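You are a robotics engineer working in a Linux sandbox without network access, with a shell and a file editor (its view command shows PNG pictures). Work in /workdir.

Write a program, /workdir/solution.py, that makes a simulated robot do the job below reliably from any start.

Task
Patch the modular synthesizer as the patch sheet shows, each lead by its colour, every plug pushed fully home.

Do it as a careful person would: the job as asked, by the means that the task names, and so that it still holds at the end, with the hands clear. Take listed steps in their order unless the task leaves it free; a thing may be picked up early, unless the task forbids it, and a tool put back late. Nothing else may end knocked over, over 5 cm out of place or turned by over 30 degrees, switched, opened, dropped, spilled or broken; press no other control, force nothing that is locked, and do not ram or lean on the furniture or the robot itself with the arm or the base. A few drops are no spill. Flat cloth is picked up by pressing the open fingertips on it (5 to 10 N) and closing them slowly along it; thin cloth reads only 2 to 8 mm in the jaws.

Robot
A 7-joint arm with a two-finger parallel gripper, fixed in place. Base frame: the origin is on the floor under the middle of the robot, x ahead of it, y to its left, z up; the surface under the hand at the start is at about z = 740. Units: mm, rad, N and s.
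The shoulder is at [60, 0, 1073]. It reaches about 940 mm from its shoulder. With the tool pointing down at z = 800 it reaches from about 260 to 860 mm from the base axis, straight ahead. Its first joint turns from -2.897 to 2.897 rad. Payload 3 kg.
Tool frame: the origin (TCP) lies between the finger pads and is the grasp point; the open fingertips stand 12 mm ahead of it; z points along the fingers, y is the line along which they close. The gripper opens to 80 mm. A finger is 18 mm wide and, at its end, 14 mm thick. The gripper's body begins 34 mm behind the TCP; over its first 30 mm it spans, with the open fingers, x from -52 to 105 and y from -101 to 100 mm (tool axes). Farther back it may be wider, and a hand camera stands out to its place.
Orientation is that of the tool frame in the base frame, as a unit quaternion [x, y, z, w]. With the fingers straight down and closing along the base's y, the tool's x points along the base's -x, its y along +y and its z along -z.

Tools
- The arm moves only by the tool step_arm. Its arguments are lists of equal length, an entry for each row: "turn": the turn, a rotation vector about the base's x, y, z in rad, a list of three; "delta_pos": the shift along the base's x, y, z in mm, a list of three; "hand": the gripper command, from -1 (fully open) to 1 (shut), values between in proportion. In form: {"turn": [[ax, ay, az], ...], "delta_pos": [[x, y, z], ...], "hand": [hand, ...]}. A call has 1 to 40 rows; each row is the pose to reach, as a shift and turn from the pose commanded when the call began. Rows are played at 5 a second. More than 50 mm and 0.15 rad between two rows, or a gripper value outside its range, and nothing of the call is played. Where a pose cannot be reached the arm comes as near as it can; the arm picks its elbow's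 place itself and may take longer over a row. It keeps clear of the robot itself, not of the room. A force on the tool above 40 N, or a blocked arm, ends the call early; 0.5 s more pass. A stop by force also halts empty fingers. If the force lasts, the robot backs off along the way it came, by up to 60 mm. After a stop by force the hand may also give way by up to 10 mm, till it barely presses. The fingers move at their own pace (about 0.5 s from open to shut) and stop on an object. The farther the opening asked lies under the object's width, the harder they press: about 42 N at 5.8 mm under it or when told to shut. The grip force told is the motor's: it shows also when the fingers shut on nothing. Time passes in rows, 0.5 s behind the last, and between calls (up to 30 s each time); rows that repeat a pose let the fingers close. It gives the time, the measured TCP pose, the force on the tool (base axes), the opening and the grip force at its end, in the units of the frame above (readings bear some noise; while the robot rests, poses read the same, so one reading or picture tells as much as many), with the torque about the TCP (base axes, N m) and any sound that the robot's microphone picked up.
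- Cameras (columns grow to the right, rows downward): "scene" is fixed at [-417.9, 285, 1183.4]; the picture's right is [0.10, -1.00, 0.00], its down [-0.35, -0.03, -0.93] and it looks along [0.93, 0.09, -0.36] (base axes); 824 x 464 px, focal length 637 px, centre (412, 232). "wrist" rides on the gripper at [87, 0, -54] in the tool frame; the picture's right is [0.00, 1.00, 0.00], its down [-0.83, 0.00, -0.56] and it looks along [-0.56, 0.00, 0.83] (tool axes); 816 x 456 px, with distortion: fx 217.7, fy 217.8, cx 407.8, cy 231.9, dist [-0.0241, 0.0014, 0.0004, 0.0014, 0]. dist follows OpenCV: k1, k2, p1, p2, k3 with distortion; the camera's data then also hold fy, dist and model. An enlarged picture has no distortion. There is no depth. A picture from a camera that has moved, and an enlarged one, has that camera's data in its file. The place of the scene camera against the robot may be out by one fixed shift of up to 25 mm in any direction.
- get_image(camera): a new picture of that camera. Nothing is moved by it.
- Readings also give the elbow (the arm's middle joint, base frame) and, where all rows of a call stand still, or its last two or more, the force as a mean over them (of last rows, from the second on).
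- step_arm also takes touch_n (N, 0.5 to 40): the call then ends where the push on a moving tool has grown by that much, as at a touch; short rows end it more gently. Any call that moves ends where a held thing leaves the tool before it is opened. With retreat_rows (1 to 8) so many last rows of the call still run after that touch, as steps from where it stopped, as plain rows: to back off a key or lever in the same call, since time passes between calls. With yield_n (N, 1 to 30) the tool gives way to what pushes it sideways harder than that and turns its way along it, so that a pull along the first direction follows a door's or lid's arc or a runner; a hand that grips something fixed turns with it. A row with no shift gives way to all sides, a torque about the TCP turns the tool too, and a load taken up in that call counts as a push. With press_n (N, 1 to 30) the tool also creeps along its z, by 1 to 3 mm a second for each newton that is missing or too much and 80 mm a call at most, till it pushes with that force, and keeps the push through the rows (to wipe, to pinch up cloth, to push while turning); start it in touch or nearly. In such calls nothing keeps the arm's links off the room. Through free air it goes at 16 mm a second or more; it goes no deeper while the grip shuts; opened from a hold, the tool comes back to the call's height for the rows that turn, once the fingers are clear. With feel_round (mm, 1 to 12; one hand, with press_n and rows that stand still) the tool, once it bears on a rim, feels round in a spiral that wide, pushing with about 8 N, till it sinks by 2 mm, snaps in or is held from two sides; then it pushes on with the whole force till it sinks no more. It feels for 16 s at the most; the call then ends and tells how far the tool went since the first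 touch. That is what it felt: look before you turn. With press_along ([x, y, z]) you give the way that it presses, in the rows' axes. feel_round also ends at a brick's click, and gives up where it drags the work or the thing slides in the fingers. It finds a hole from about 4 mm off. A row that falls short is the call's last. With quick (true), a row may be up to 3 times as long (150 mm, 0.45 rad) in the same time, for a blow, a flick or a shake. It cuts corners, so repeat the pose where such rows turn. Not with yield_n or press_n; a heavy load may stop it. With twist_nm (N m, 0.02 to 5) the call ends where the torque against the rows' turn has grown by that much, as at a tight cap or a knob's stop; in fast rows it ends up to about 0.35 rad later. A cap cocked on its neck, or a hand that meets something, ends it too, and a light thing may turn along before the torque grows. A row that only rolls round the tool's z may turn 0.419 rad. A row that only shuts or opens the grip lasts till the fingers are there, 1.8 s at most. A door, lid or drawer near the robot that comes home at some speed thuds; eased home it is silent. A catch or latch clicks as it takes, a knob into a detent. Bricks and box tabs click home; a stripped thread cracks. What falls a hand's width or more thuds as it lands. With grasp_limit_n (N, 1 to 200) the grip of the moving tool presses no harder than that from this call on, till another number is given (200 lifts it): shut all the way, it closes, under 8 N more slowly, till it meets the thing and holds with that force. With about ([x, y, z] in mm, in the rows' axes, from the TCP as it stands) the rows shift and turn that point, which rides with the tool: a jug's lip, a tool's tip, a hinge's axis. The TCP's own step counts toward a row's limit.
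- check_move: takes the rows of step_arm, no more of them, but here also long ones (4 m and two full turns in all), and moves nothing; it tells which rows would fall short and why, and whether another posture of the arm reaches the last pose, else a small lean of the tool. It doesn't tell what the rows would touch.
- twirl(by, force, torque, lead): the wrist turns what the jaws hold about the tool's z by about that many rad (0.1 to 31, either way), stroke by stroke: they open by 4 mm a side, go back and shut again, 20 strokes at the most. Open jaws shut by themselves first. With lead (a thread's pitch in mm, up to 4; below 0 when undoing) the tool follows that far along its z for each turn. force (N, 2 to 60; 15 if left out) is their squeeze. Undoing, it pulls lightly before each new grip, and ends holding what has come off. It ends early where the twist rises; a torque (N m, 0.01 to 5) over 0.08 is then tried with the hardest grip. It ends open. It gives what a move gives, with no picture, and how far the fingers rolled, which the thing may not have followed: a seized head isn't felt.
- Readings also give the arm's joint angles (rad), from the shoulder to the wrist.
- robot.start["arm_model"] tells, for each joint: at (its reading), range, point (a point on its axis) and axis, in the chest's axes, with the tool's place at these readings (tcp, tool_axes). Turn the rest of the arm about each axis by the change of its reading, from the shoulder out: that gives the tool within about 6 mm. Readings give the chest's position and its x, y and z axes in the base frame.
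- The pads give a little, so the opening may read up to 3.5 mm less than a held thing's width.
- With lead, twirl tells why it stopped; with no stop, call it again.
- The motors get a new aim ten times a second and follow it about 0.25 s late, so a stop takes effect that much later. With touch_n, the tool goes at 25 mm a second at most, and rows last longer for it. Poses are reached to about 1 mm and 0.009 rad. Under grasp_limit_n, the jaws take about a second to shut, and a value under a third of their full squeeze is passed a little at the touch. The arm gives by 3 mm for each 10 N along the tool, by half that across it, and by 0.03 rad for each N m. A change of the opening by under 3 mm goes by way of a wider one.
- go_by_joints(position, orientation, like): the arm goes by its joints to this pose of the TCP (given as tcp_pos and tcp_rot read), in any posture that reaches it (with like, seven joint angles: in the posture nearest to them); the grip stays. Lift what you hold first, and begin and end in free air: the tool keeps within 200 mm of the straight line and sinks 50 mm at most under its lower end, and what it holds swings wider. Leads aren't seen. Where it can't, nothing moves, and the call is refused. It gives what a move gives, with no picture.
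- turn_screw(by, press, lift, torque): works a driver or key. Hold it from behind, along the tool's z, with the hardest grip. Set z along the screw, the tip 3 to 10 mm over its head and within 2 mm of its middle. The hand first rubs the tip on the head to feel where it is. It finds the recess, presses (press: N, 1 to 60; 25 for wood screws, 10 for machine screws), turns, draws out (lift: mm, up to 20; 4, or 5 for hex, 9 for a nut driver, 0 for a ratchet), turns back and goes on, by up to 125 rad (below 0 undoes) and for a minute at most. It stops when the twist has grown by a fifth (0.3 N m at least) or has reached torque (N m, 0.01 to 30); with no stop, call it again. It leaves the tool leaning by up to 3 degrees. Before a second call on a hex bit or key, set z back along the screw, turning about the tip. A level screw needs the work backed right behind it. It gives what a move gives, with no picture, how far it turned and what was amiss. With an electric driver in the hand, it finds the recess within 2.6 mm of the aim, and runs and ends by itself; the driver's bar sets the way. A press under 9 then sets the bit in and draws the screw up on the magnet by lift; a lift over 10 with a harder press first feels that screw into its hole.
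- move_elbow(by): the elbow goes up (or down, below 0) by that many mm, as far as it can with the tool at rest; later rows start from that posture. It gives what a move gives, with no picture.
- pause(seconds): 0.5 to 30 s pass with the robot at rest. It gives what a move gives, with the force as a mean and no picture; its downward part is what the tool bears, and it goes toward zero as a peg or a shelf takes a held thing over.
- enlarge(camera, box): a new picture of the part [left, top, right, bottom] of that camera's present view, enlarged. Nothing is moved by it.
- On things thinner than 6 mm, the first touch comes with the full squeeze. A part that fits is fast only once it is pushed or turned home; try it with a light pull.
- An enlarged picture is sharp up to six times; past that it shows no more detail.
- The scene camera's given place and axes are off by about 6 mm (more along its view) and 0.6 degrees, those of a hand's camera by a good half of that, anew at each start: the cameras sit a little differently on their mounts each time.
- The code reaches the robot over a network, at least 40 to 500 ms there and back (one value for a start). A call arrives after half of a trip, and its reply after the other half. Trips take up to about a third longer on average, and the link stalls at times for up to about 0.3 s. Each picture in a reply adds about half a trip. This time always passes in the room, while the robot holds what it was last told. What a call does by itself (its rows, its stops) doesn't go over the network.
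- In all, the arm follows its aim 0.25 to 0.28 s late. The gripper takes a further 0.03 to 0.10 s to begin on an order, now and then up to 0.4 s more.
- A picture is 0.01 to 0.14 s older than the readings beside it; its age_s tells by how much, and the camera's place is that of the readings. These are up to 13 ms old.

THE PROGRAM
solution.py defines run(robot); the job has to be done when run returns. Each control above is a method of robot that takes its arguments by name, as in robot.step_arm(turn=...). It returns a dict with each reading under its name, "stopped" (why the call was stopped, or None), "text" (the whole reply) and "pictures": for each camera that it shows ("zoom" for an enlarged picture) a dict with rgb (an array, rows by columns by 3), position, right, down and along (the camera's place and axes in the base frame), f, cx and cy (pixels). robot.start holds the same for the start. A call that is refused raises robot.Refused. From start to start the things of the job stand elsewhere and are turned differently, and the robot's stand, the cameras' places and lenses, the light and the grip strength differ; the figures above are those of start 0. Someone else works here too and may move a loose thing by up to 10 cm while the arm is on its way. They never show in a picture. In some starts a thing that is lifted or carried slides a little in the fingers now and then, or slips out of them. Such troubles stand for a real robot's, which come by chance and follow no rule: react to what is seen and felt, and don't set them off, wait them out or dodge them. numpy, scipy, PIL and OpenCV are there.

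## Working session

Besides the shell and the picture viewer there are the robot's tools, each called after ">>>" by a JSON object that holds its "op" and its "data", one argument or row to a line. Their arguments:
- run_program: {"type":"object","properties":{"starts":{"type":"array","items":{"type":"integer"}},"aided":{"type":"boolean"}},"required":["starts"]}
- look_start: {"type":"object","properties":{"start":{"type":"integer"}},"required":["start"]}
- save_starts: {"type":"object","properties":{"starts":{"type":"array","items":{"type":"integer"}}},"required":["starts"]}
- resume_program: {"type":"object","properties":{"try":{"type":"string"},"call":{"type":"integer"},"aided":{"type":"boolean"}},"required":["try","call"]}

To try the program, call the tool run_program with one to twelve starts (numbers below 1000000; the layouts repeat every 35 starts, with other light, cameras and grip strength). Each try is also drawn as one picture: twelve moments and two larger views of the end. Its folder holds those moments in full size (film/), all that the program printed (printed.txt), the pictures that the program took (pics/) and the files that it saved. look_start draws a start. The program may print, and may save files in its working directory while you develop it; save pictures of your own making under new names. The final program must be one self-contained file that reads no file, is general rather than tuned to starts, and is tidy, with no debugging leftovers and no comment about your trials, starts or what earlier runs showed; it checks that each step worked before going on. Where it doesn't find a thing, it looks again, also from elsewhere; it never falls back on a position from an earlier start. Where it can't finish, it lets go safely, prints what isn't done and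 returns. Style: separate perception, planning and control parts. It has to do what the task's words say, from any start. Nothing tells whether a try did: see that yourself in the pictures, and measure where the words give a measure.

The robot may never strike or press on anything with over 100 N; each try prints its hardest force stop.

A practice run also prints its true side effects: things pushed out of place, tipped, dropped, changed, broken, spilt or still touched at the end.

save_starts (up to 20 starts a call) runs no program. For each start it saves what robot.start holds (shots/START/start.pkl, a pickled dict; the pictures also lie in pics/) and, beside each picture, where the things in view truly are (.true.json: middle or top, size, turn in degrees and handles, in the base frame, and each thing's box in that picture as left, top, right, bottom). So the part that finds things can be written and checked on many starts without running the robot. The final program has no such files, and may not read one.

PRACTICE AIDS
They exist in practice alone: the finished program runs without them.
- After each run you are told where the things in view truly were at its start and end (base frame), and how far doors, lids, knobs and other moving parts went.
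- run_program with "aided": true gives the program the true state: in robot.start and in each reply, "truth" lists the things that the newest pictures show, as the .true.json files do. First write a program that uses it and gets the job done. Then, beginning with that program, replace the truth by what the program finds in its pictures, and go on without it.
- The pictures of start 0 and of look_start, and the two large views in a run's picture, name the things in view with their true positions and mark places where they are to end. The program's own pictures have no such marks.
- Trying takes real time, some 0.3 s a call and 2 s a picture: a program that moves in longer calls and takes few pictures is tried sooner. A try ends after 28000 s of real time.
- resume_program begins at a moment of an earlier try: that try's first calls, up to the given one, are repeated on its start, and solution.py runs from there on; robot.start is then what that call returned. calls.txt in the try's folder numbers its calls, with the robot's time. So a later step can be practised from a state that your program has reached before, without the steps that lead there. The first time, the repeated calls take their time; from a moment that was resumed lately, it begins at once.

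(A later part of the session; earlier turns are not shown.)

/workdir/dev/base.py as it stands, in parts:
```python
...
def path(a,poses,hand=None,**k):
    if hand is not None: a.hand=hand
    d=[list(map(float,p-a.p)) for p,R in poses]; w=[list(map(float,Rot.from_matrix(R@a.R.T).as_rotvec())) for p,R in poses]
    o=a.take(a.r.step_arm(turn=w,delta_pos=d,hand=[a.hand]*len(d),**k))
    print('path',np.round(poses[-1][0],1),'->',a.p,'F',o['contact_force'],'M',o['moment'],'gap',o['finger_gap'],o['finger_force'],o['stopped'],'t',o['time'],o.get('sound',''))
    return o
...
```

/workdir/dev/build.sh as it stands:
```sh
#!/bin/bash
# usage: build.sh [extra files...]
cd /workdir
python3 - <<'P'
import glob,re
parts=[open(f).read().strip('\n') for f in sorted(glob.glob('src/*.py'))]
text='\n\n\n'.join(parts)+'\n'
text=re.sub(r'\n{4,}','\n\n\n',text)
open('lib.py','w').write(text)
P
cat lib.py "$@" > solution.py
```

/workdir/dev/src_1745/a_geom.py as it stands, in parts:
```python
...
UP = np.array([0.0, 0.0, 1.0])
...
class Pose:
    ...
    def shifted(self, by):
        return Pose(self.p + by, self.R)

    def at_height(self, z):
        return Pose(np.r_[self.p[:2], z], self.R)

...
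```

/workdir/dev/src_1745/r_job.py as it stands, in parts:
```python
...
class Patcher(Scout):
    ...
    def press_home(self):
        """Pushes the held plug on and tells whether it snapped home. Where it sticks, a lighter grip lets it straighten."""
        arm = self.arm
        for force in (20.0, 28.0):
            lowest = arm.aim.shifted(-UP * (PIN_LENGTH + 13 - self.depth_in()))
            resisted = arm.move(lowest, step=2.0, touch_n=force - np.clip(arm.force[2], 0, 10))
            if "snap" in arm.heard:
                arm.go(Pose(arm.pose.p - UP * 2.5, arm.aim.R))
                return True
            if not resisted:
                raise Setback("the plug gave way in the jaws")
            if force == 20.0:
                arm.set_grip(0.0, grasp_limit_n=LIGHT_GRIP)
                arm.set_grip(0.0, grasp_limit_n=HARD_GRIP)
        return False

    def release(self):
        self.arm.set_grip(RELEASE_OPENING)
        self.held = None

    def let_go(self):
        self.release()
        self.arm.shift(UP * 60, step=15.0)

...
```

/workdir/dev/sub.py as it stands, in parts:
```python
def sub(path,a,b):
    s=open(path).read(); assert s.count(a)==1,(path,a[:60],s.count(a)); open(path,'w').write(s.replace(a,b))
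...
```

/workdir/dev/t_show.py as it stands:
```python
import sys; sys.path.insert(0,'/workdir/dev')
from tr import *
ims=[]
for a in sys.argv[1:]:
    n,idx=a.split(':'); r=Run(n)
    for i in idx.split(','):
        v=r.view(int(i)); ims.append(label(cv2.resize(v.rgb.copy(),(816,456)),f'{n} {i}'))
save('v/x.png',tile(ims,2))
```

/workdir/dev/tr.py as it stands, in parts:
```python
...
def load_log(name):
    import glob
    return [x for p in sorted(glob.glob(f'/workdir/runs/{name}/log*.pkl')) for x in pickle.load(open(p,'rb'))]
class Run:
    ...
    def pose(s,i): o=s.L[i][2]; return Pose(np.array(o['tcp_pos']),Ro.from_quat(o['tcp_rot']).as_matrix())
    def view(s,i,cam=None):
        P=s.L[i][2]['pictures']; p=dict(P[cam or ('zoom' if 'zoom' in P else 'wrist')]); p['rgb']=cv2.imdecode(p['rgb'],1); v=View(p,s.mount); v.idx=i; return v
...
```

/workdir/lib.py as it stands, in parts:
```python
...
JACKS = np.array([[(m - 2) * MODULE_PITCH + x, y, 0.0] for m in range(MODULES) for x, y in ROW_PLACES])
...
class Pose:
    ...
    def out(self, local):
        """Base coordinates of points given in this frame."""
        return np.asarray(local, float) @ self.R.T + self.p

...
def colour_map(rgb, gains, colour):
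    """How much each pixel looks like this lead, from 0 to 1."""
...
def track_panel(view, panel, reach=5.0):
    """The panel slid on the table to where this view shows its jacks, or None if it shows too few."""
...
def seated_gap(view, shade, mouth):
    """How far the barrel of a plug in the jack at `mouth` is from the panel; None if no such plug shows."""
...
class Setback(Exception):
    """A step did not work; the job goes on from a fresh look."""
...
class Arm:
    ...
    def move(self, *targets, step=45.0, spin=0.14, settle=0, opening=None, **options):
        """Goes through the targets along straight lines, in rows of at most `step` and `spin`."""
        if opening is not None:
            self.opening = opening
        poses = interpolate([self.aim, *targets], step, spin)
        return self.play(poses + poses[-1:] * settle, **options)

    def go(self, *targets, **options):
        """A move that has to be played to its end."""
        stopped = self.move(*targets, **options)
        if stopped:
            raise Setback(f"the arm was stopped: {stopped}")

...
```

```bash
cd /workdir && cat src/l_grasp.py; sed -n 1,153p src/k_room.py
```

```text
# ======================================================================================
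# Planning: grasps, the roll against the case, and laying a lead out
# ======================================================================================


@dataclass
class Grasp:
    pose: Pose
    opening: float
    held: Plug                  # the plug in the tool frame, once the jaws are shut
    grounded: bool              # whether the fingertips go down to what the plug lies on
    cost: float


def grasp_shape(plug, floor, place, width, twist, roll, pitch):
    """The grasp of a lying plug at `place`, tip towards the camera, with the hand so turned from plumb and square."""
    R = axes(-UP, turn(UP * twist) @ level(plug.axis)) @ turn([roll, 0, 0]) @ turn([0, pitch, 0])
    opening = width + 26 * abs(np.tan(twist))
    axis = unit((plug.axis @ R) * [1, 0, 1])
    ahead = 3.0 - 12 * np.clip(axis[2], 0, 0.3)
    lowest = -(fingertips(opening) @ R[2]).min()
    deepest = (floor + lowest - plug.at(place)[2] + ahead * R[2, 0]) / -R[2, 2]
    depth = max(deepest, 6.5)
    behind = place - max(0.0, depth - 7.5) - 4 * abs(np.sin(twist))
    pinch = np.array([ahead, 0.0, depth])
    cost = (0.4 * max(0.0, depth - 8)) ** 2 + (twist / 0.6) ** 2 + (roll / 0.3) ** 2 + (pitch / 0.5) ** 2
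    cost += ((GRIP_PLACES[0] - place) / 7) ** 2 + (GRIP_WIDTHS[0] - width) / 12
    return Grasp(Pose.placing(pinch, plug.at(behind), R), opening, Plug(pinch + behind * axis, axis), deepest > 4.5,
                 cost + 10 * max(0.0, -axis[2] - 0.1) + (np.inf if depth > DEEPEST_PINCH else 0.0))


def depth_of(held):
    """Where the pads pinch a held plug, as the tool's z."""
    return held.at(pinch_of(held))[2]


def clutter_cost(grasp, clutter, floor):
    """What it costs that other leads lie under the open fingers, hold them up, or lie between them and the plug."""
    inner = grasp.opening / 2
    local = grasp.pose.into(clutter.points)
    across = np.where(np.abs(local[:, 0]) < 10.5, np.abs(local[:, 1]), 0.0)
    under = (across > inner - 1) & (across < inner + 15.5)
    swept = (across > BARREL_RADIUS + 1) & (across <= inner - 1)
    lift = floor + 2 * CABLE_RADIUS - grasp.pose.out(local * [1, 1, 0] + UP * FINGER_END)[:, 2]
    propping = under & (clutter.points[:, 2] < floor + 2 * CABLE_RADIUS) & (depth_of(grasp.held) + lift > DEEPEST_PINCH)
    behind = np.linspace(0.0, PLUG_LENGTH, 26)
    radii = np.select([behind < PIN_LENGTH, behind <= BARREL_END], [PIN_RADIUS, BARREL_RADIUS], TAIL_RADII[0])
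    free = min((np.min(box_distance(grasp.pose.into(plug.at(behind)), [-9, -inner - 14, -99], [9, inner + 14, FINGER_END]) - radii)
                for plug in clutter.plugs), default=np.inf)
    return (2 * np.tanh(under.sum() / 40) + 5 * np.tanh(propping.sum() / 12) + 3 * np.tanh(swept.sum() / 40)
            + np.interp(free, (-4.5, -1.5, 2.0), (5.0, 0.8, 0.0)))


def end_cost(room, plug):
    """What speaks against a plug that lies near an end of the case: a lead that is caught there comes free best by its outer plug."""
    return float(np.interp(abs(room.panel.into(plug.middle)[0]), (190.0, 300.0), (3.0, 0.0)))


def plan_grasp(room, plug, clutter, failed):
    """The best grasp of a loose plug that leaves the hand room, or None. `failed` holds poses that did not work."""
    twists, rolls = (np.radians(sorted({*angles, *(-angle for angle in angles)})) for angles in ((0, 15, 30, 45), (0, 3, 5, 7, 9, 11)))
    floor, best = room.floor(plug.middle), None
    pitches = np.radians([-10, 0, 12, 22])
    shapes = [grasp_shape(plug, floor, *shape) for shape in itertools.product(GRIP_PLACES, GRIP_WIDTHS, twists, rolls, pitches)]
    for grasp in sorted(shapes, key=lambda shape: shape.cost):
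        limit = best.cost if best else np.inf
        if grasp.cost >= limit:
            break
        effort = strain(grasp.pose)
        grasp.cost += effort + clutter_cost(grasp, clutter, floor)
        for pose in failed:
            away = np.linalg.norm(pose.p - grasp.pose.p)
            grasp.cost += (away < 20) * (1 + 2 * (away + 25 * turning(pose, grasp.pose) < 6))
        if effort > 1 or grasp.cost >= limit:
            continue
        points = grasp.pose.out(hand_points(grasp.opening))
        points[:, 2] = np.maximum(points[:, 2], floor + 5)
        kept = room.distance(points).min()
        grasp.cost += 0.25 * max(0.0, 6 - kept)
        if kept >= 1.0 and grasp.cost < limit:
            best = grasp
    return best


def plan_laying(room, jack, clutter, failed):
    """Where to lay a plug down for an easy grasp, pointing away from the case and within its lead's reach of a jack."""
    places = [([side * x, y], [side, -0.8 * (y < -80)]) for side in (-1, 1) for x in (250, 275, 300) for y in (-90, -60, -30, 0)]
    places += [([x, y], [0, -1]) for x in range(-160, 161, 40) for y in (-115, -135)]
    points, mouth, options = hand_points(LOOKING_OPENING), room.panel.out(JACKS[jack]), []
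    for place, way in places:
        middle, axis = room.panel.out([*place, BARREL_RADIUS - PANEL_HEIGHT]), room.panel.R @ unit([*way, 0])
        plug = Plug(middle + PLUG_MIDDLE * axis, axis)
        grasps = [Pose(middle + UP * 7, axes(-UP, turn(UP * twist) @ axis)) for twist in (-0.35, 0.0, 0.35)]
        away = np.linalg.norm(place - JACKS[jack, :2])
        cost = np.mean(40 - room.clearance(grasps, points)) / 10 + 3 * strain(grasps[1]) + abs(away - 180) / 80 + 5 * (away > 250)
        cost += 3 * np.tanh(np.exp(-np.sum((clutter - middle) ** 2, axis=1) / 35 ** 2).sum() / 15)
        cost += sum(np.linalg.norm(pose.p - middle) < 50 for pose in failed)
        cost += max(0.0, 85 - room.brink.into(plug.tip)[1]) / 10 + 5 * (max(map(strain, laying_path(mouth, plug)[0])) > 1)
        options.append((cost, plug))
    return min(options, key=lambda option: option[0])[1]


def laying_path(mouth, place):
    """The poses that lift a lead by the plug from the jack at `mouth`, and those that then lay its other plug at `place`."""
    over = Pose(mouth + UP * CRUISE, axes(-UP, -place.axis))
    hanging = Pose(place.tip + UP * HANGING_LENGTH, over.R)
    rising = [over, over.at_height(hanging.p[2] + 90), hanging.shifted(UP * 60)]
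    sinking = [hanging, hanging.shifted(-50 * place.axis - UP * 50), over]
    return [[within_reach(pose) for pose in poses] for poses in (rising, sinking)]


def dip_of(held):
    """How far a held plug points from the tool's x towards its z."""
    return float(np.arctan2(held.axis[2], held.axis[0]))


def pinch_of(held):
    """The middle of the part of a held plug's barrel that lies between the pads, as a distance from its tip."""
    behind = np.linspace(PIN_LENGTH, BARREL_END, 53)
    gaps = box_distance(held.at(behind) * [1, 0, 1], [-9, -1, -10], [9, 1, FINGER_END + 4 * abs(held.axis[0])])
    return float(behind[gaps <= max(gaps.min(), 0.0)].mean())


def facing_of(held):
    """1 if a held plug leans towards the camera, -1 if away from it."""
    return 1.0 if held.axis[0] > 0 else -1.0


def roll_path(held, contact, inward):
    """Poses that stand a held plug upright about its tip, which rests at `contact` on a wall that it leans towards."""
    facing, reach = facing_of(held), pinch_of(held) + 1.0
    dip = np.arctan2(held.axis[2], facing * held.axis[0])
    pinch, tilt = held.at(reach), np.clip(ROLL_START - dip, 0.0, 0.55)
    square = axes(-UP, facing * inward)
    poses = []
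    for share in np.linspace(0, 1, 16):
        angle = dip + tilt + share * (ROLL_END - dip - tilt)
        radius = reach - 2.5 * min(1.0, 1.75 * share)
        place = contact + radius * (UP * np.sin(angle) - inward * np.cos(angle))
        poses.append(Pose.placing(pinch, place, square @ turn([0, -facing * tilt * (1 - share), 0])))
    return poses


def plan_roll(room, held, start, jack, anchor, tried):
    """The best place on the case to stand a held plug upright, with the lead's other end at `anchor`.

    Gives the contact and the way into the wall, both in the panel's frame.
    """
    walls = [([side * CASE_HALF[0], y, -6.0], [-side, 0.0, 0.0]) for side in (-1, 1) for y in (-45, -58, -30, -15, 0, 20)]
    walls += [([x, -CASE_FRONT, -6.0], [0.0, 1.0, 0.0]) for x in range(-140, 141, 35)]
    points, options = hand_points(12.0), []
    for index, (contact, inward) in enumerate(walls):
        way = room.panel.R @ inward
        path = roll_path(held, room.panel.out(contact), way)
        poses = [path[0].shifted(-12 * way), *path[::3]]
        cost = 0.5 * max(0.0, 8 - room.clearance(poses, points).min()) + 10 * (strain(path[0]) > 1) + strain(path[0])
        cost += (np.linalg.norm(path[0].p - start.p) + 2 * np.linalg.norm(contact - JACKS[jack])) / 500 + 0.15 * turning(start, path[0])
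        cost += 0.02 * (index % 6) + 1.5 * (inward[1] > 0) + sum(np.linalg.norm(contact - other) < 25 for other in tried)
        if anchor is not None:
            cost += max(0.0, np.linalg.norm(path[0].p - anchor) - SLACK_REACH) / 15
        options.append((cost, np.array(contact, float), np.array(inward)))
    return min(options, key=lambda option: option[0])[1:]


def plan_pull(room, start, taut, tug, swing, anchor):
    """Poses that draw a lead out from under an end of the case; at the place `taut` it has held the hand back by the force `tug`.

    The pull is as flat as there is room for, and leads away from the case's middle so as not to turn the case.
    It is swung from there by `swing` round the nearer corner.
    """
    points, options = hand_points(12.0), []
    x, y, _ = room.panel.into(taut + unit(tug) * (taut[2] - room.table) / max(-unit(tug)[2], 0.3))
    side, y = np.sign(x), np.clip(y, -CASE_HALF[1], CASE_HALF[1])
    caught = room.panel.out([side * CASE_HALF[0], y, -PANEL_HEIGHT])
    lengths = max(100.0, np.linalg.norm(taut - caught)) + np.arange(-30, 111, 20)
    for off, slope in itertools.product(np.radians((0, -7, 7, -15, 15, -30, 30, -45, 45)), np.radians((12, 22, 35))):
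        way = room.panel.R @ (heading(np.arctan2(y, CASE_HALF[0]) + np.sign(y) * swing + off) * [side, 1, 1])
        places = caught + np.outer(lengths, way * np.cos(slope) + UP * np.sin(slope))
        places[:, 2] = np.maximum(places[:, 2], room.panel.p[2])
        for_lead = room.distance(places * [1, 1, 0] + UP * room.panel.p[2]) > 6
        if anchor is not None:
            for_lead &= np.linalg.norm(places - anchor, axis=1) < SLACK_REACH + 50
        for yaw in np.radians(np.arange(-90, 91, 30)):
            poses = [Pose(place, axes(-UP, turn(UP * yaw) @ way)) for place in places]
            free = for_lead & (room.clearance(poses, points) > 15) & [strain(pose) < 1 for pose in poses]
            reach = [*free, False].index(False)
            cost = 0.3 * turning(start, poses[0]) + 0.6 * abs(yaw) + 4 * slope + (6 - 1.5 * np.sign(off * y)) * abs(off) - 3 * np.sqrt(reach)
            options.append((cost, poses[:reach]))
    need = min(10.0, room.clearance([start], points)[0] - 3)
    for _, poses in sorted(options, key=lambda option: option[0]):
        for way in ([poses[0]], [Pose(poses[0].p, start.R), poses[0]]) if len(poses) > 3 else ():
            if room.clearance(interpolate([start, *way], 15.0, 0.15), points).min() > need:
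                return way + poses[-1:]
    return []


def plan_insertion(room, held, jack, start, tried):
    """The tool's pose that has a held plug home in a jack, with room for the open fingers to come and go ahead."""
    points, options = hand_points(RELEASE_OPENING), []
    home = room.panel.out(JACKS[jack] - UP * PIN_LENGTH)
    for yaw in yaw_of(room.panel) + np.radians(np.arange(0, 360, 15)):
        pose = Pose.placing(held.tip, home, plumb(held, heading(yaw)))
        kept = room.clearance([pose.shifted(share * (heading(yaw) * RUN_UP + UP * 6)) for share in (0.0, 0.5, 1.0)], points, jack).min()
        cost = max(0.0, 10 - kept) + 10 * (strain(pose) > 1) + 2.5 * strain(pose) + turning(start, pose)
        options.append((cost + 2 * sum(turning(other, pose) < 0.6 for other in tried), pose))
    return min(options, key=lambda option: option[0])[1]


def plan_peck(misses):
    """Where a hole most likely is, given where the tip met the panel instead.

    All are offsets from its supposed mouth, with x towards the camera and z up. A tip that meets
    the panel late is nearer to the camera than it seemed, by about as much.
    """
    spots = lattice(np.arange(-5.0, 5.1, 0.25), np.arange(-3.0, 3.1, 0.25), (0.0,))
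    late = np.clip(-max(miss[2] for miss in misses) - 0.3, -2.0, 3.0) if misses else 0.0
    odds = (1 + ((spots[:, 0] + late) / 2.0) ** 2 + (spots[:, 1] / 1.3) ** 2) ** -2
    for miss in misses:
        odds *= 1 - 0.9 * np.exp(-(np.linalg.norm((spots - miss)[:, :2], axis=1) / 1.3) ** 3)
    nearness = np.exp(-np.sum((spots[:, None] - spots) ** 2, axis=-1) / 1.2 ** 2)
    return spots[np.argmax(nearness @ odds)]


def plumb(held, facing):
    """The tool's axes, with its x towards `facing`, that point a held plug straight down."""
    return axes(-UP, facing) @ axes(held.axis, np.array([1.0, 0.0, 0.0])).T


# ======================================================================================
# Planning: room for the hand
# ======================================================================================


def lattice(xs, ys, zs):
    return np.array(list(itertools.product(xs, ys, zs)), float)


def fingertips(opening):
    """The corners and edges of the fingers' ends, in the tool frame."""
    inner = opening / 2
    return lattice((-9, 0, 9), (-inner - 14, -inner - 7, -inner, inner, inner + 7, inner + 14), (FINGER_END,))


def hand_points(opening):
    """Points on the undersides of the fingers, the gripper, its camera and the wrist, in the tool frame."""
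    flanks = [lattice((-9, 9), (-opening / 2 - out, opening / 2 + out), (z,)) for out, z in ((16, 0), (21, -14), (26, -28))]
    camera = [lattice((x,), (-15, -5, 5, 15), (z,)) for x, z in
              ((35, -66), (48, -66), (61, -66), (75, -61), (86, -54), (97, -47), (105, -58), (111, -72))]
    wrist = [60 * heading(angle) + UP * z for angle in np.arange(0, 6.2, np.pi / 6) for z in (-130, -190, -250)]
    return np.vstack([fingertips(opening), *flanks, *camera, wrist,
                      lattice((-20, -7, 7, 20), np.linspace(-102, 102, 21), (-34,)),
                      lattice((-22, 22), (-102, -60, 60, 102), (-65, -100)),
                      lattice((-52, -40, -28), np.linspace(-30, 30, 6), (-50,))])


def box_distance(points, low, high):
    """The distance from an axis-parallel box; below zero inside it."""
    beyond = np.maximum(np.subtract(low, points), points - high)
    return np.linalg.norm(np.maximum(beyond, 0), axis=-1) + np.minimum(beyond.max(-1), 0)


class Room:
    """What is known to stand on and around the table."""

    def __init__(self, panel, sheet, brink):
        self.panel, self.sheet, self.brink = panel, sheet, brink
        self.table = panel.p[2] - PANEL_HEIGHT
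        self.plugged = {}                   # jack: colour of the plug in it
        self.others = cKDTree(np.full((1, 3), 1e5))

    def add_surfaces(self, points):
        """Takes as obstacles those surface points that are not the synthesizer's, the sheet's or the arm's."""
        unknown = (np.minimum(self.from_case(points), self.from_sheet(points)) > 22) & (np.linalg.norm(points[:, :2], axis=1) > 230)
        self.others = cKDTree(obstacle_columns(points[unknown], self.table))

    def from_case(self, points):
        local = np.abs(self.panel.into(points) + UP * 200) - UP * 200
        rim = CASE_HEIGHT - PANEL_HEIGHT
        return np.min([box_distance(local, [-99, -99, -200], [CASE_HALF[0], CASE_FRONT, 0]),
                       box_distance(local, [CASE_HALF[0] - 14, -99, -200], [*CASE_HALF, rim]),
                       box_distance(local, [-99, PANEL_HALF_DEPTH, -200], [CASE_HALF[0], CASE_FRONT, rim])], axis=0)

    def from_sheet(self, points):
        top = SHEET_SIZE[1] * np.sin(SHEET_SLOPE)
        around = box_distance(self.sheet.into(points), [-SHEET_SIZE[0] / 2, 0, -200], [SHEET_SIZE[0] / 2, SHEET_STAND, top])
        return np.maximum(around, sheet_face(self.sheet).into(points)[..., 2]) - 3

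    def distance(self, points, ignore=None):
        """How far points are from everything but the table, the loose leads and the plug in jack `ignore`."""
        local = self.panel.into(points)
        nearest = np.min([self.from_case(points), self.from_sheet(points), box_distance(local, *KNOB_STRIP),
                          self.others.query(points, distance_upper_bound=45.0)[0] - 3], axis=0)
        for jack in self.plugged.keys() - {ignore}:
            top = JACKS[jack] + UP * (PLUG_LENGTH - PIN_LENGTH)
            nearest = np.minimum(nearest, box_distance(local, JACKS[jack], top) - BARREL_RADIUS - 1)
        return np.minimum(nearest, 40.0)

    def clearance(self, poses, points, ignore=None):
        """For each pose, the least distance that these points of the tool keep."""
        return self.distance(np.array([pose.out(points) for pose in poses]), ignore).min(1)

    def floor(self, point):
        """The height of what lies under a point: the panel or the table."""
        return self.panel.p[2] if np.all(np.abs(self.panel.into(point)[:2]) < CASE_HALF) else self.table

    def outward(self, point):
        """The way along which the hand can lie beside the nearest side of the case."""
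        x, y, _ = self.panel.into(point)
        return self.panel.R @ ([np.sign(x), 0, 0] if abs(y) - CASE_HALF[1] > abs(x) - CASE_HALF[0] + 20 else [0, -1, 0])

    def hides(self, eye, point):
        return bool(self.distance(np.linspace(point + 4 * unit(eye - point), eye, 60)).min() < 0)


def strain(pose):
    """Zero where the arm reaches a pose with ease, also from above, and over 1 where it does not."""
    wrist = pose.out(WRIST_PLACE) - SHOULDER
    down = wrist @ pose.R[:, 2]
    stretch = np.hypot(np.sqrt(max(wrist @ wrist - down ** 2, 0.0)) - 88.0, down)
    roll = wrist_roll(pose)
    return max(0.0, (stretch - 690) / 30, (335 - np.linalg.norm(wrist[:2])) / 35,
               1 + (ROLL_RANGE[0] - roll) / 0.25, 1 + (roll - ROLL_RANGE[1]) / 0.25)


def within_reach(pose):
    """A pose with the tool leaning away from the shoulder as far as it takes to reach it."""
    sideways = np.cross(heading(bearing(pose.p)), UP)
    leaning = [Pose(pose.p, turn(sideways * lean) @ pose.R) for lean in np.arange(0.0, 0.8, 0.15)]
    return min(leaning, key=lambda each: max(strain(each), 0.5))


def turning(start, end):
    return float(np.linalg.norm(lean_and_yaw(end) - lean_and_yaw(start)))


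def route(room, start, end, points, anchor=None, lowest=CRUISE):
    """Waypoints from one pose in free air to another, on the first way that keeps these tool points clear.

    With an anchor, the way keeps as near to it as the lead in the hand needs.
    """
    def lifted(pose, height):
        place = pose.p + UP * max(0.0, room.panel.p[2] + height - pose.p[2])
        if anchor is not None:
            place += level(anchor - place) * max(0.0, np.linalg.norm(place - anchor) - max(SLACK_REACH, np.linalg.norm(pose.p - anchor))) * 1.2
        return Pose(place, pose.R)

    ways = []
    for height in (lowest, lowest + 60, lowest + 130):
        first, last = lifted(start, height), lifted(end, height)
        between = room.panel.into((first.p + last.p) / 2)
        hub = room.panel.out([np.clip(between[0], -200, 200), -70.0, between[2]])
        ways += [[first, last, end], [first, Pose(hub, first.R), Pose(hub, last.R), last, end]]
    need = min(12.0, room.clearance([start, end], points).min() - 1)
    easy, kept = max(1.0, strain(start), strain(end)), []
    for way in ways:
        rows = interpolate([start, *way], 20.0, 0.15)
        kept.append(min(room.clearance(rows, points).min(), need + 10 * (easy + 0.1 - max(map(strain, rows)))))
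        if kept[-1] >= need:
            return way
    return ways[int(np.argmax(kept))]


def viewpoints(room, target, start, facing=None):
    """Two poses side by side from which the hand camera looks down on a point of the table; none if there is no room for that."""
    yaws = np.r_[yaw_of(start if facing is None else Pose(target, axes(-UP, facing))) + np.radians(np.arange(0, 360, 30))]
    points, options = hand_points(LOOKING_OPENING), []
    around = target + lattice((-25, 25), (-25, 25), (0,))
    around = np.vstack([target, around[room.distance(around) > 6]])
    for yaw, back in itertools.product(yaws, (30.0, 0.0, 75.0)):
        R = axes(-UP, heading(yaw))
        poses = [Pose(np.r_[target[:2], room.panel.p[2] + CRUISE] + R @ [-back, aside, 0], R) for aside in (-110, -50, 0, 50, 110)]
        hidden = [np.mean([room.hides(pose.out(CAMERA_PLACE), point) for point in around]) for pose in poses]
        costs = [6 * blind + 0.5 * strain(pose) + max(0.0, 20 - kept) if strain(pose) <= 1 and kept > 5 else np.inf
                 for pose, blind, kept in zip(poses, hidden, room.clearance(poses, points))]
        cost = 0.4 * angle_between(R[:, 0], heading(yaws[0])) + abs(back - 30) / 100
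        for first, second, extra in ((1, 3, 0.0), (0, 2, 0.3), (2, 4, 0.3)):
            options.append((cost + extra + costs[first] + costs[second], [poses[first], poses[second]]))
    cost, pair = min(options, key=lambda option: option[0])
    return sorted(pair, key=lambda pose: np.linalg.norm(pose.p - start.p)) if cost < np.inf else []
```

```bash
cd /workdir && python3 dev/t_show.py 038_start131:288,293,299,352 2>&1 | tail -1; python3 dev/calls.py 038_start131 348-356 | cut -c1-60; ls runs/038_start131/film
```

```text
KeyError: 'wrist'
348 t847 r7 d(71,-47,101) h0.50  -> (-91.1,-69.5,202.3) y-90
349 enlarge
350 get_image
351 enlarge
352 t850 r5 d(-13,-57,-35) h0.45  -> (-103.2,-126.3,167.4) y
353 enlarge
354 t853 r9 d(179,15,0) h0.45  -> (74.5,-114.4,165.9) y-85 z
355 enlarge
356 t855 r6 d(-90,-7,0) h0.45  -> (-15.2,-123.1,167.0) y-85 

00_0s.png
01_49s.png
02_107s.png
03_173s.png
04_262s.png
05_403s.png
06_578s.png
07_797s.png
08_1107s.png
09_1314s.png
10_1538s.png
11_1754s.png
```

```bash
cd /workdir && python3 dev/t_show.py 038_start131:288,293,299,350 2>&1 | tail -1; ls v/x.png
```

```text
v/x.png
```

View /workdir/v/x.png

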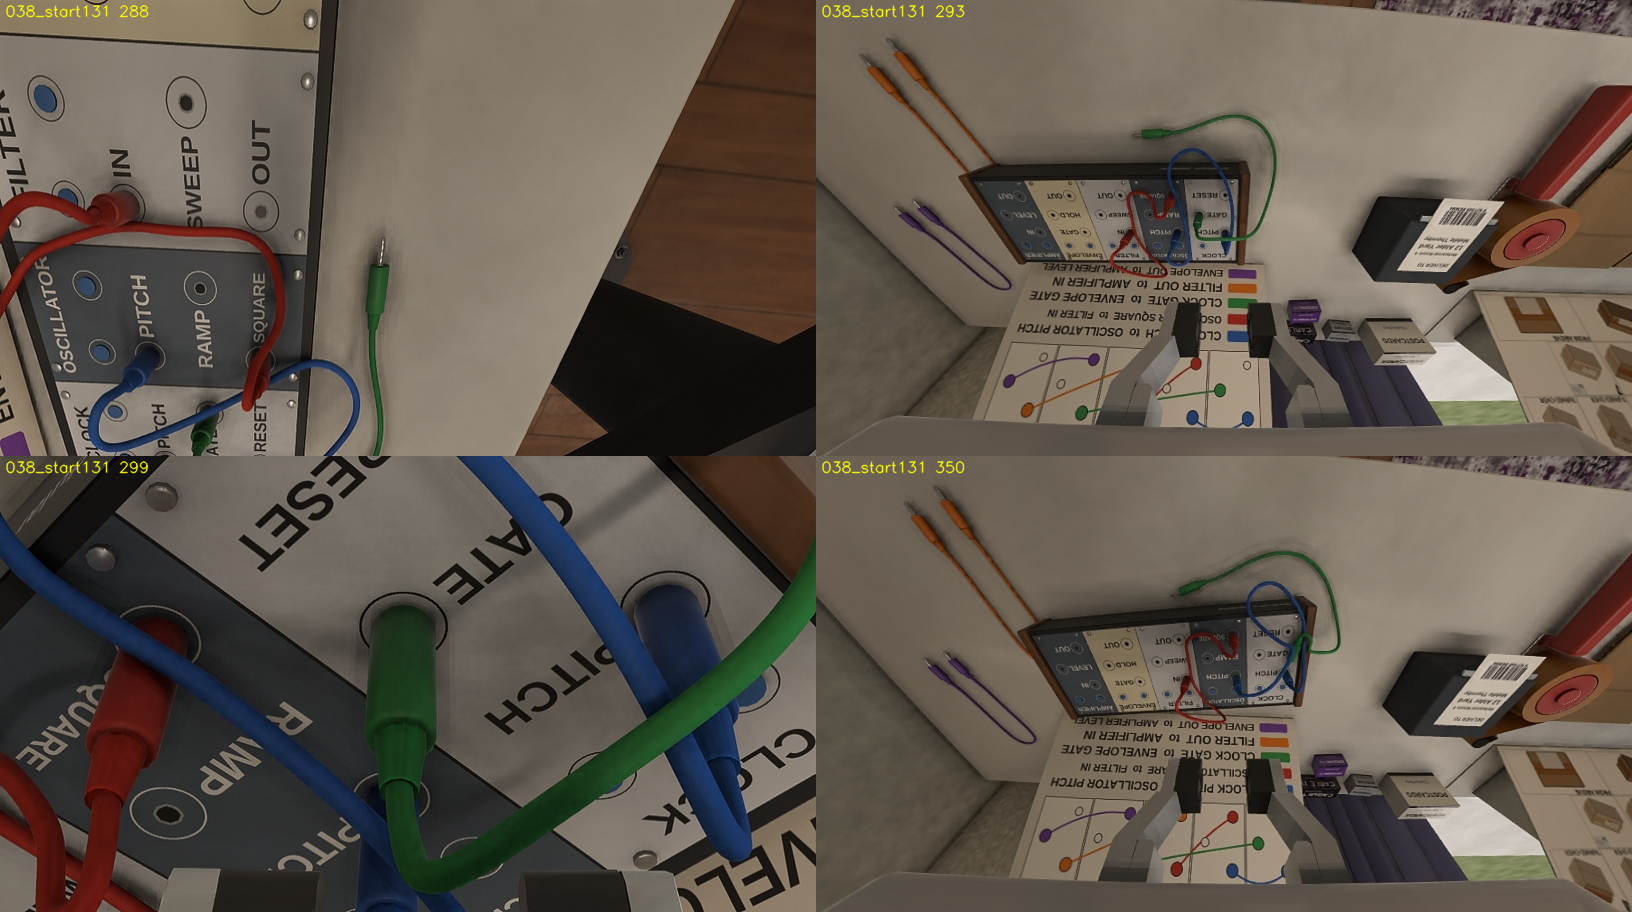

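```bash
cd /workdir && cat > dev/t_gap.py <<'E'
from tr import *
import glob,os
for d in sorted(glob.glob('/workdir/runs/03[0-9]_*')+glob.glob('/workdir/runs/02[6-9]_*')):
    name=os.path.basename(d)
    try: L=load_log(name)
    except Exception as e: continue
    if len(L)<150: continue
    a=[];b=[];c=[]
    for i,(n,k,o,dt) in enumerate(L):
        if n=='step_arm' and k.get('grasp_limit_n')==200.0:
            rows=len(k['hand']); dz=k['delta_pos'][-1][2]
            (b if rows==1 else a if dz>5 else c).append(o['finger_gap'])
    ff=np.median([o['finger_force'] for n,k,o,dt in L if o.get('finger_force',0)>18])
    print(name,f'F{ff:.0f}','pick',*[f'{g:.1f}' for g in a],'| unplug',*[f'{g:.1f}' for g in b],'| roll',f'{min(c):.1f}-{max(c):.1f}')
E
python3 dev/t_gap.py | cut -c1-220; grep -n "holds_plug\|gap" src/r_job.py | head -30; sed -n 1,75p src/a_geom.py
```

```text
029_start51 F44 pick 9.1 9.6 9.6 9.5 10.0 9.3 9.4 9.6 9.7 9.6 | unplug 9.5 9.6 | roll 9.7-10.1
029_start53 F41 pick 9.9 9.8 9.4 9.8 9.7 9.6 9.4 9.5 9.6 9.3 | unplug 9.7 | roll 9.4-10.3
029_start58 F44 pick 9.9 9.9 9.7 9.6 9.3 9.8 9.7 0.1 9.3 9.6 | unplug 10.2 8.9 9.8 9.9 9.6 9.7 10.4 9.6 9.9 9.9 10.0 9.3 9.7 9.9 9.9 10.0 9.9 9.6 9.4 9.7 9.9 10.0 9.9 9.8 9.8 | roll 9.2-10.2
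029_start60 F33 pick 9.9 9.9 9.4 9.5 9.9 9.8 9.9 9.1 9.8 9.7 9.6 10.0 10.1 9.8 9.9 9.5 9.7 | unplug 10.0 9.8 9.4 10.0 | roll 9.6-10.4
032_start93 F43 pick 9.9 9.6 9.7 9.5 9.3 9.5 9.9 10.0 9.6 9.6 | unplug 10.0 | roll 9.6-10.2
032_start95 F37 pick 9.6 10.0 9.5 9.9 9.7 9.8 9.8 9.6 9.8 9.8 | unplug 9.7 9.7 9.6 9.7 9.9 10.1 | roll 9.7-10.5
033_start106 F34 pick 9.5 9.5 9.7 9.7 9.8 9.8 9.5 9.5 9.8 9.6 | unplug 9.9 9.8 | roll 9.9-10.3
033_start114 F26 pick 9.7 10.0 9.9 10.0 10.0 9.8 9.9 10.0 9.8 9.9 | unplug 9.8 10.1 | roll 9.6-10.4
033_start134 F22 pick 9.7 9.9 9.8 10.0 10.3 10.3 9.7 10.3 9.9 9.6 10.1 10.3 9.8 10.0 10.1 10.2 10.2 10.2 10.0 9.7 10.3 10.4 10.0 9.8 10.2 9.9 10.2 9.9 9.7 10.1 10.0 | unplug 10.5 | roll 10.0-10.5
033_start137 F40 pick 9.9 9.7 9.5 9.6 9.6 9.9 9.8 9.6 10.1 9.4 9.9 | unplug 9.5 9.8 10.3 | roll 9.2-10.2
038_start107 F33 pick 9.7 9.8 9.4 9.7 9.5 9.7 9.7 9.6 9.6 9.9 | unplug 9.7 9.7 10.0 | roll 9.5-10.2
038_start108 F41 pick 9.8 9.7 9.8 9.8 9.8 9.5 9.1 9.6 9.7 9.7 | unplug 9.7 10.0 | roll 9.5-10.0
038_start112 F21 pick 10.0 10.2 10.0 10.0 10.4 10.4 9.9 9.9 9.7 10.1 | unplug 10.1 10.4 10.4 | roll 9.8-10.3
038_start120 F21 pick 9.8 9.8 9.9 9.7 10.0 10.0 9.6 9.9 10.0 10.1 | unplug 10.3 10.0 10.4 | roll 10.0-10.5
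038_start131 F25 pick 10.1 9.9 9.6 9.7 9.7 10.1 9.6 9.9 9.7 9.8 10.2 9.9 9.8 | unplug 10.4 10.2 10.2 9.7 10.2 11.8 9.7 9.8 | roll 9.8-10.6
038_start169 F32 pick 9.9 9.7 9.4 10.0 9.7 9.6 9.7 9.8 9.8 9.7 | unplug 10.2 | roll 9.9-10.2
44:        if arm.gap < 2.0:
134:        if 8.0 < arm.gap < 18.0:
136:        if not self.holds_plug():
140:    def holds_plug(self):
141:        return self.held is not None and 8.0 < self.arm.gap < 12.0
145:        if not self.holds_plug():
291:    def unplug(self, jack, gap=0.0):
297:            self.travel(tried[-1].shifted(UP * (gap + 55) + run_up), RELEASE_OPENING)
300:            place = room.panel.out(JACKS[jack] + UP * (gap + UPRIGHT_TIP - PIN_LENGTH)) + arm.pose.p - self.camera.tool_of(view).p
306:            if arm.gap < 6.0:
311:            if self.holds_plug() and not arm.move(pose.shifted(UP * 25), step=4.0, touch_n=25.0) and self.holds_plug():
380:                if last or isinstance(setback, Caught) or not self.holds_plug():
386:        if self.held and self.arm.gap > 2.0:
412:        for jack in [jack for jack, gap in faults.items() if gap is None]:
"""Patches a modular synthesizer as its patch sheet shows.

Each plug is picked up from above, stood upright in a light grip by rolling its tip against the
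synthesizer's case, and pushed into its jack under the eye of the hand camera.
Lengths are in mm, angles in rad and forces in N; places are in the robot's base frame.
"""
import contextlib
import itertools
from collections import Counter
from dataclasses import dataclass

import cv2
import numpy as np
from scipy import ndimage
from scipy.optimize import least_squares, minimize
from scipy.spatial import cKDTree
from scipy.spatial.transform import Rotation

# ======================================================================================
# The things and the hand
# ======================================================================================

UP = np.array([0.0, 0.0, 1.0])
TABLE_GUESS = 740.0
SHOULDER = np.array([60.0, 0.0, 1073.0])
ROLL_RANGE = (-2.0, 3.57)
FINGER_END = 12.0
CAMERA_PLACE, WRIST_PLACE = np.array([87.0, 0.0, -54.0]), np.array([0.0, 0.0, -207.0])

# Lead colours: hue and its half range in degrees, and the least saturation.
COLOURS = {"blue": (221.0, 22.0, 0.38), "red": (2.0, 11.0, 0.42), "green": (128.0, 35.0, 0.27),
           "orange": (25.0, 11.0, 0.55), "purple": (276.0, 26.0, 0.26)}

# Plug: distances from its tip, and radii.
PIN_LENGTH, PLUG_MIDDLE, BARREL_END, PLUG_LENGTH = 14.0, 27.0, 40.0, 50.0
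PIN_RADIUS, BARREL_RADIUS, TAIL_RADII, CABLE_RADIUS = 1.75, 5.45, (3.8, 2.6), 2.1
CREASES = ((BARREL_END, 3.8, 0.9), (PLUG_LENGTH, 2.0, 0.5))     # the dark joints at both ends of the tail: place, radius, width

# Synthesizer, in its own frame: x along the modules, y to the back, z up from the panel.
MODULES, ROWS = 5, 3
MODULE_PITCH = 66.04
MODULE_SHADES = (0.75, 0.3, 0.72, 0.66, 0.3)
PANEL_HALF_DEPTH = 64.25
ROW_PLACES = ((-17.0, 12.0), (17.0, -16.0), (-17.0, -44.0))
JACKS = np.array([[(m - 2) * MODULE_PITCH + x, y, 0.0] for m in range(MODULES) for x, y in ROW_PLACES])
CASE_HALF = np.array([179.0, 73.0])
CASE_FRONT, PANEL_HEIGHT, CASE_HEIGHT = 69.0, 52.0, 56.0
KNOB_STRIP = ([-160.0, 27.0, 0.0], [160.0, 43.0, 5.0])

# Patch sheet, in its own frame: x along its foot, y up its slope. Its diagram is the panel, enlarged.
SHEET_SIZE, SHEET_SLOPE, SHEET_STAND = (420.0, 306.0), np.radians(60.0), 200.0
SHEET_JACKS = 1.18 * JACKS + [0.0, 218.4, 0.0]
SHEET_BARS = np.array([[-170.0, 127.0 - 25.55 * line, 0.0] for line in range(5)])

# Handling.
CRUISE = 150.0                              # the tool's height over the panel between places
LOOKING_OPENING, RELEASE_OPENING = 22.0, 20.0
GRIP_PLACES = (34.5, 28.0, 22.0)            # where the pads may pinch a plug, from its tip; the best first
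GRIP_WIDTHS = (22.0, 18.0)                  # how far the jaws may be open as they come down round it
DEEPEST_PINCH = 11.2                        # how near the fingers' end its axis may lie, as the tool's z
UPRIGHT_TIP = 41.0                          # how far the tip of a plug taken upright is ahead of the tool
RUN_UP = 22.0                               # how far the open fingers go sideways to come onto or off a standing plug
HOME_GAP = 2.5                              # how far a barrel that is home may seem to stand off the panel
LIGHT_GRIP, HARD_GRIP = 6.0, 200.0
TAUT = 3.5                                  # the pull at which a lead counts as held back
FIRM_PULL, HARD_PULL = 7.0, 11.0            # the most that leaves the case at rest: upwards, and along its length
PULL_SWINGS = np.radians([0, 0, 10, 25, 40])    # how far round the case's corner a caught lead is pulled, try by try
ROLL_START, ROLL_END = np.radians([12.0, 85.0])
SLACK_REACH = 270.0                         # how far apart a lead's ends can be without pulling
LEAD_LENGTH = 450.0                         # from tip to tip
HANGING_LENGTH = 350.0                      # from the hand that holds one plug upright down to the other's tip
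EASY_GRASP = 1.5                            # the cost up to which a grasp is taken without looking for another
HARD_GRASP = 3.0                            # the cost above which a lead is laid out afresh instead

# ======================================================================================
```

```bash
cd /workdir && cat > dev/t_seat2.py <<'E'
from tr import *
PATCH={'blue':(0,3),'red':(5,6),'green':(1,9),'orange':(8,12),'purple':(11,13)}
col={j:c for c,js in PATCH.items() for j in js}
for name in sys.argv[1:]:
    r=Run(name); t=[t for t in r.T if t['name']=='inspect'][-1]
    print('==',name)
    panel=t['panel']
    for i in range(t['n0'],len(r.L)):
        if r.L[i][0]!='enlarge': continue
        v=r.view(i); panel=track_panel(v,panel,5.0) or panel
        sh={c:colour_map(v.rgb,r.gains,c) for c in PATCH}
        g={j:seated_gap(v,sh[col[j]],panel.out(JACKS[j])) for j in sorted(col)}
        print(i,' '.join(f"{j}:{'  -  ' if x is None else '%5.2f'%x}" for j,x in g.items()))
E
dev/build.sh >/dev/null; python3 dev/t_seat2.py 038_start169 038_start107 038_start108 038_start112 038_start120 038_start131 033_start106 033_start137 033_start114 032_start93 032_start95
```

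```text
== 038_start169
408 0: 1.75 1:  -   3:  -   5: 1.75 6: 1.25 8: 2.00 9:  -   11: 1.50 12: 0.50 13:-0.25
410 0:  -   1:  -   3:  -   5: 0.75 6:  -   8: 1.50 9:  -   11: 3.50 12: 1.25 13: 0.75
412 0:  -   1:  -   3: 0.75 5: 1.00 6:  -   8: 2.25 9: 3.00 11: 3.50 12: 1.00 13: 0.25
414 0: 2.00 1: 1.50 3:  -   5: 3.75 6:  -   8: 0.75 9: 1.75 11: 0.25 12:-0.50 13:  -  
== 038_start107
441 0: 1.50 1:  -   3: 1.00 5: 1.00 6: 1.00 8: 1.25 9:  -   11: 3.00 12: 0.50 13: 0.25
443 0:  -   1:  -   3:10.25 5: 0.75 6: 0.75 8: 1.50 9: 1.50 11: 9.00 12: 0.75 13: 0.75
445 0: 1.25 1:11.00 3:  -   5: 0.75 6:12.50 8: 1.75 9: 1.75 11:  -   12: 0.75 13: 0.50
447 0: 2.00 1:10.25 3:  -   5: 0.25 6: 0.50 8: 0.75 9: 1.25 11: 1.50 12: 0.50 13: 0.25
449 0:  -   1: 3.25 3:  -   5: 0.75 6:  -   8: 1.00 9: 1.50 11: 2.50 12: 1.25 13: 1.00
451 0:  -   1:  -   3: 2.00 5: 2.50 6: 1.00 8: 2.00 9: 2.00 11: 3.00 12: 0.75 13:  -  
453 0:  -   1: 2.00 3:13.75 5: 2.00 6: 1.25 8: 1.50 9: 3.00 11:  -   12:  -   13:  -  
== 038_start108
401 0:  -   1:  -   3: 0.75 5: 2.00 6: 1.25 8: 2.00 9:10.75 11: 1.75 12: 1.00 13: 0.50
403 0:  -   1:  -   3: 0.75 5: 1.00 6:  -   8: 1.50 9: 1.75 11: 2.50 12: 1.50 13: 1.00
405 0: 1.50 1:  -   3: 0.75 5: 1.50 6:  -   8:  -   9: 1.25 11: 2.75 12:  -   13: 0.75
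407 0: 1.50 1: 9.00 3:13.25 5:-2.00 6:  -   8:  -   9: 0.75 11: 1.00 12: 1.25 13:  -  
409 0: 1.25 1: 1.00 3: 0.75 5: 1.00 6:  -   8: 1.00 9: 1.25 11: 1.75 12: 1.75 13: 1.00
== 038_start112
459 0: 1.50 1: 1.00 3: 0.50 5: 1.25 6: 1.00 8:  -   9:13.75 11: 1.25 12: 1.00 13: 0.50
461 0:  -   1:  -   3: 0.75 5: 1.00 6: 0.75 8: 1.25 9:  -   11:  -   12: 1.00 13: 0.75
463 0: 1.25 1: 8.75 3: 0.75 5: 1.50 6:  -   8:  -   9: 1.25 11:  -   12: 1.00 13: 0.50
== 038_start120
433 0: 1.75 1: 1.75 3: 1.00 5: 1.75 6: 1.00 8: 2.25 9: 6.50 11: 2.25 12: 1.00 13: 0.50
435 0:  -   1:13.75 3: 0.75 5: 1.00 6:11.50 8: 2.25 9:  -   11:  -   12: 1.25 13: 0.75
437 0: 1.50 1: 1.25 3: 1.00 5:  -   6: 7.25 8:  -   9: 1.75 11:  -   12: 1.00 13: 0.50
== 038_start131
694 0:-2.00 1: 1.25 3: 1.25 5:  -   6: 1.00 8: 1.75 9: 1.00 11: 2.25 12: 0.75 13: 0.00
696 0:  -   1:  -   3: 0.75 5: 2.00 6: 0.75 8: 1.25 9:  -   11:  -   12: 1.00 13: 0.50
== 033_start106
426 0: 1.75 1:-2.00 3:  -   5: 1.75 6: 1.50 8: 2.25 9: 2.50 11: 1.50 12: 1.00 13: 0.50
428 0:  -   1:  -   3: 0.75 5: 1.25 6: 3.00 8: 1.75 9: 2.00 11:  -   12: 1.50 13: 1.00
== 033_start137
533 0:  -   1: 8.50 3: 1.75 5: 1.25 6: 1.25 8:  -   9:-2.00 11: 3.75 12: 1.00 13:  -  
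536 0:  -   1:  -   3: 1.25 5: 1.00 6: 1.50 8: 1.75 9: 2.00 11:  -   12: 1.50 13: 1.00
538 0: 1.75 1:  -   3: 1.50 5: 1.25 6: 1.50 8:  -   9: 1.75 11: 7.75 12: 1.25 13: 0.75
540 0:  -   1: 9.25 3:  -   5: 0.75 6:  -   8: 1.25 9:  -   11: 2.00 12:  -   13: 0.25
542 0: 1.75 1: 1.25 3: 1.25 5: 1.00 6:  -   8: 1.00 9: 1.50 11:  -   12: 1.50 13: 1.50
== 033_start114
449 0: 1.50 1: 1.75 3:  -   5: 1.75 6: 1.50 8: 2.00 9: 1.00 11: 1.75 12: 1.00 13: 0.50
451 0:  -   1:  -   3: 0.50 5: 1.25 6:  -   8:  -   9: 1.00 11:  -   12: 1.50 13: 0.75
== 032_start93
430 0: 1.75 1: 1.50 3:  -   5: 1.25 6: 1.00 8: 1.50 9: 1.50 11: 3.50 12: 0.50 13: 0.25
432 0:  -   1:  -   3:  -   5: 1.00 6: 1.00 8: 1.75 9: 1.75 11:  -   12: 1.25 13: 1.00
434 0: 1.75 1: 1.25 3: 1.75 5: 1.25 6: 1.00 8: 2.00 9: 1.75 11: 7.50 12: 1.00 13: 0.50
436 0: 2.00 1: 1.50 3:  -   5: 0.75 6: 1.00 8: 1.00 9:  -   11: 2.00 12: 0.75 13:  -  
== 032_start95
477 0: 1.75 1: 2.00 3: 1.00 5: 1.50 6: 1.00 8: 2.00 9: 1.00 11: 1.25 12: 0.50 13: 0.00
```

```bash
cd /workdir && cp -r src dev/src_1835 && python3 - <<'E'
import sys; sys.path.insert(0,'dev')
from sub import sub
p='src/r_job.py'
sub(p,'''                arm.go(Pose(arm.pose.p - UP * 2.5, arm.aim.R))
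                return True
''','''                self.bottom_out()
                return True
''')
sub(p,'''    def release(self):
''','''    def bottom_out(self):
        """Presses the held plug down till it sinks no more, and eases off."""
        arm, over = self.arm, Pose(self.arm.pose.p, self.arm.aim.R)
        for _ in range(3):
            height = arm.pose.p[2]
            arm.go(over.at_height(height - SEATING_PUSH), step=2.0, settle=1)
            if arm.pose.p[2] > height - 0.7:
                break
        arm.go(over.at_height(arm.pose.p[2] - 1.0))

    def release(self):
''')
sub(p,'''        if not self.holds_plug():
            self.let_go()
            raise Setback("the jaws did not get hold of the plug")

    def holds_plug(self):
        return self.held is not None and 8.0 < self.arm.gap < 12.0
''','''        if not self.holds_plug_alone():
            self.let_go()
            raise Setback("the jaws did not get hold of the plug")

    def holds_plug(self):
        return self.held is not None and 8.0 < self.arm.gap < 12.0

    def holds_plug_alone(self):
        """Whether the hard grip has the plug, and no cable pinched beside it."""
        return self.holds_plug() and self.arm.gap < 11.1
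''')
sub(p,'''            if self.holds_plug() and not arm.move(pose.shifted(UP * 25), step=4.0, touch_n=25.0) and self.holds_plug():''',
'''            if self.holds_plug_alone() and not arm.move(pose.shifted(UP * 25), step=4.0, touch_n=25.0) and self.holds_plug():''')
sub('src/a_geom.py','''HOME_GAP = 2.5 ''','''SEATING_PUSH = 5.5                          # how far the arm is aimed past a plug's seat; it gives by that at about 16 N
HOME_GAP = 2.5 ''')
E
dev/b.sh; python3 dev/unused.py; cat dev/b.sh
```

```text
2013 lines; longest 143 ; >130: 18
#!/bin/bash
cd /workdir; dev/build.sh dev/rec.py dev/tlist.py dev/trace.py "$@"; python3 -c "import solution"
```

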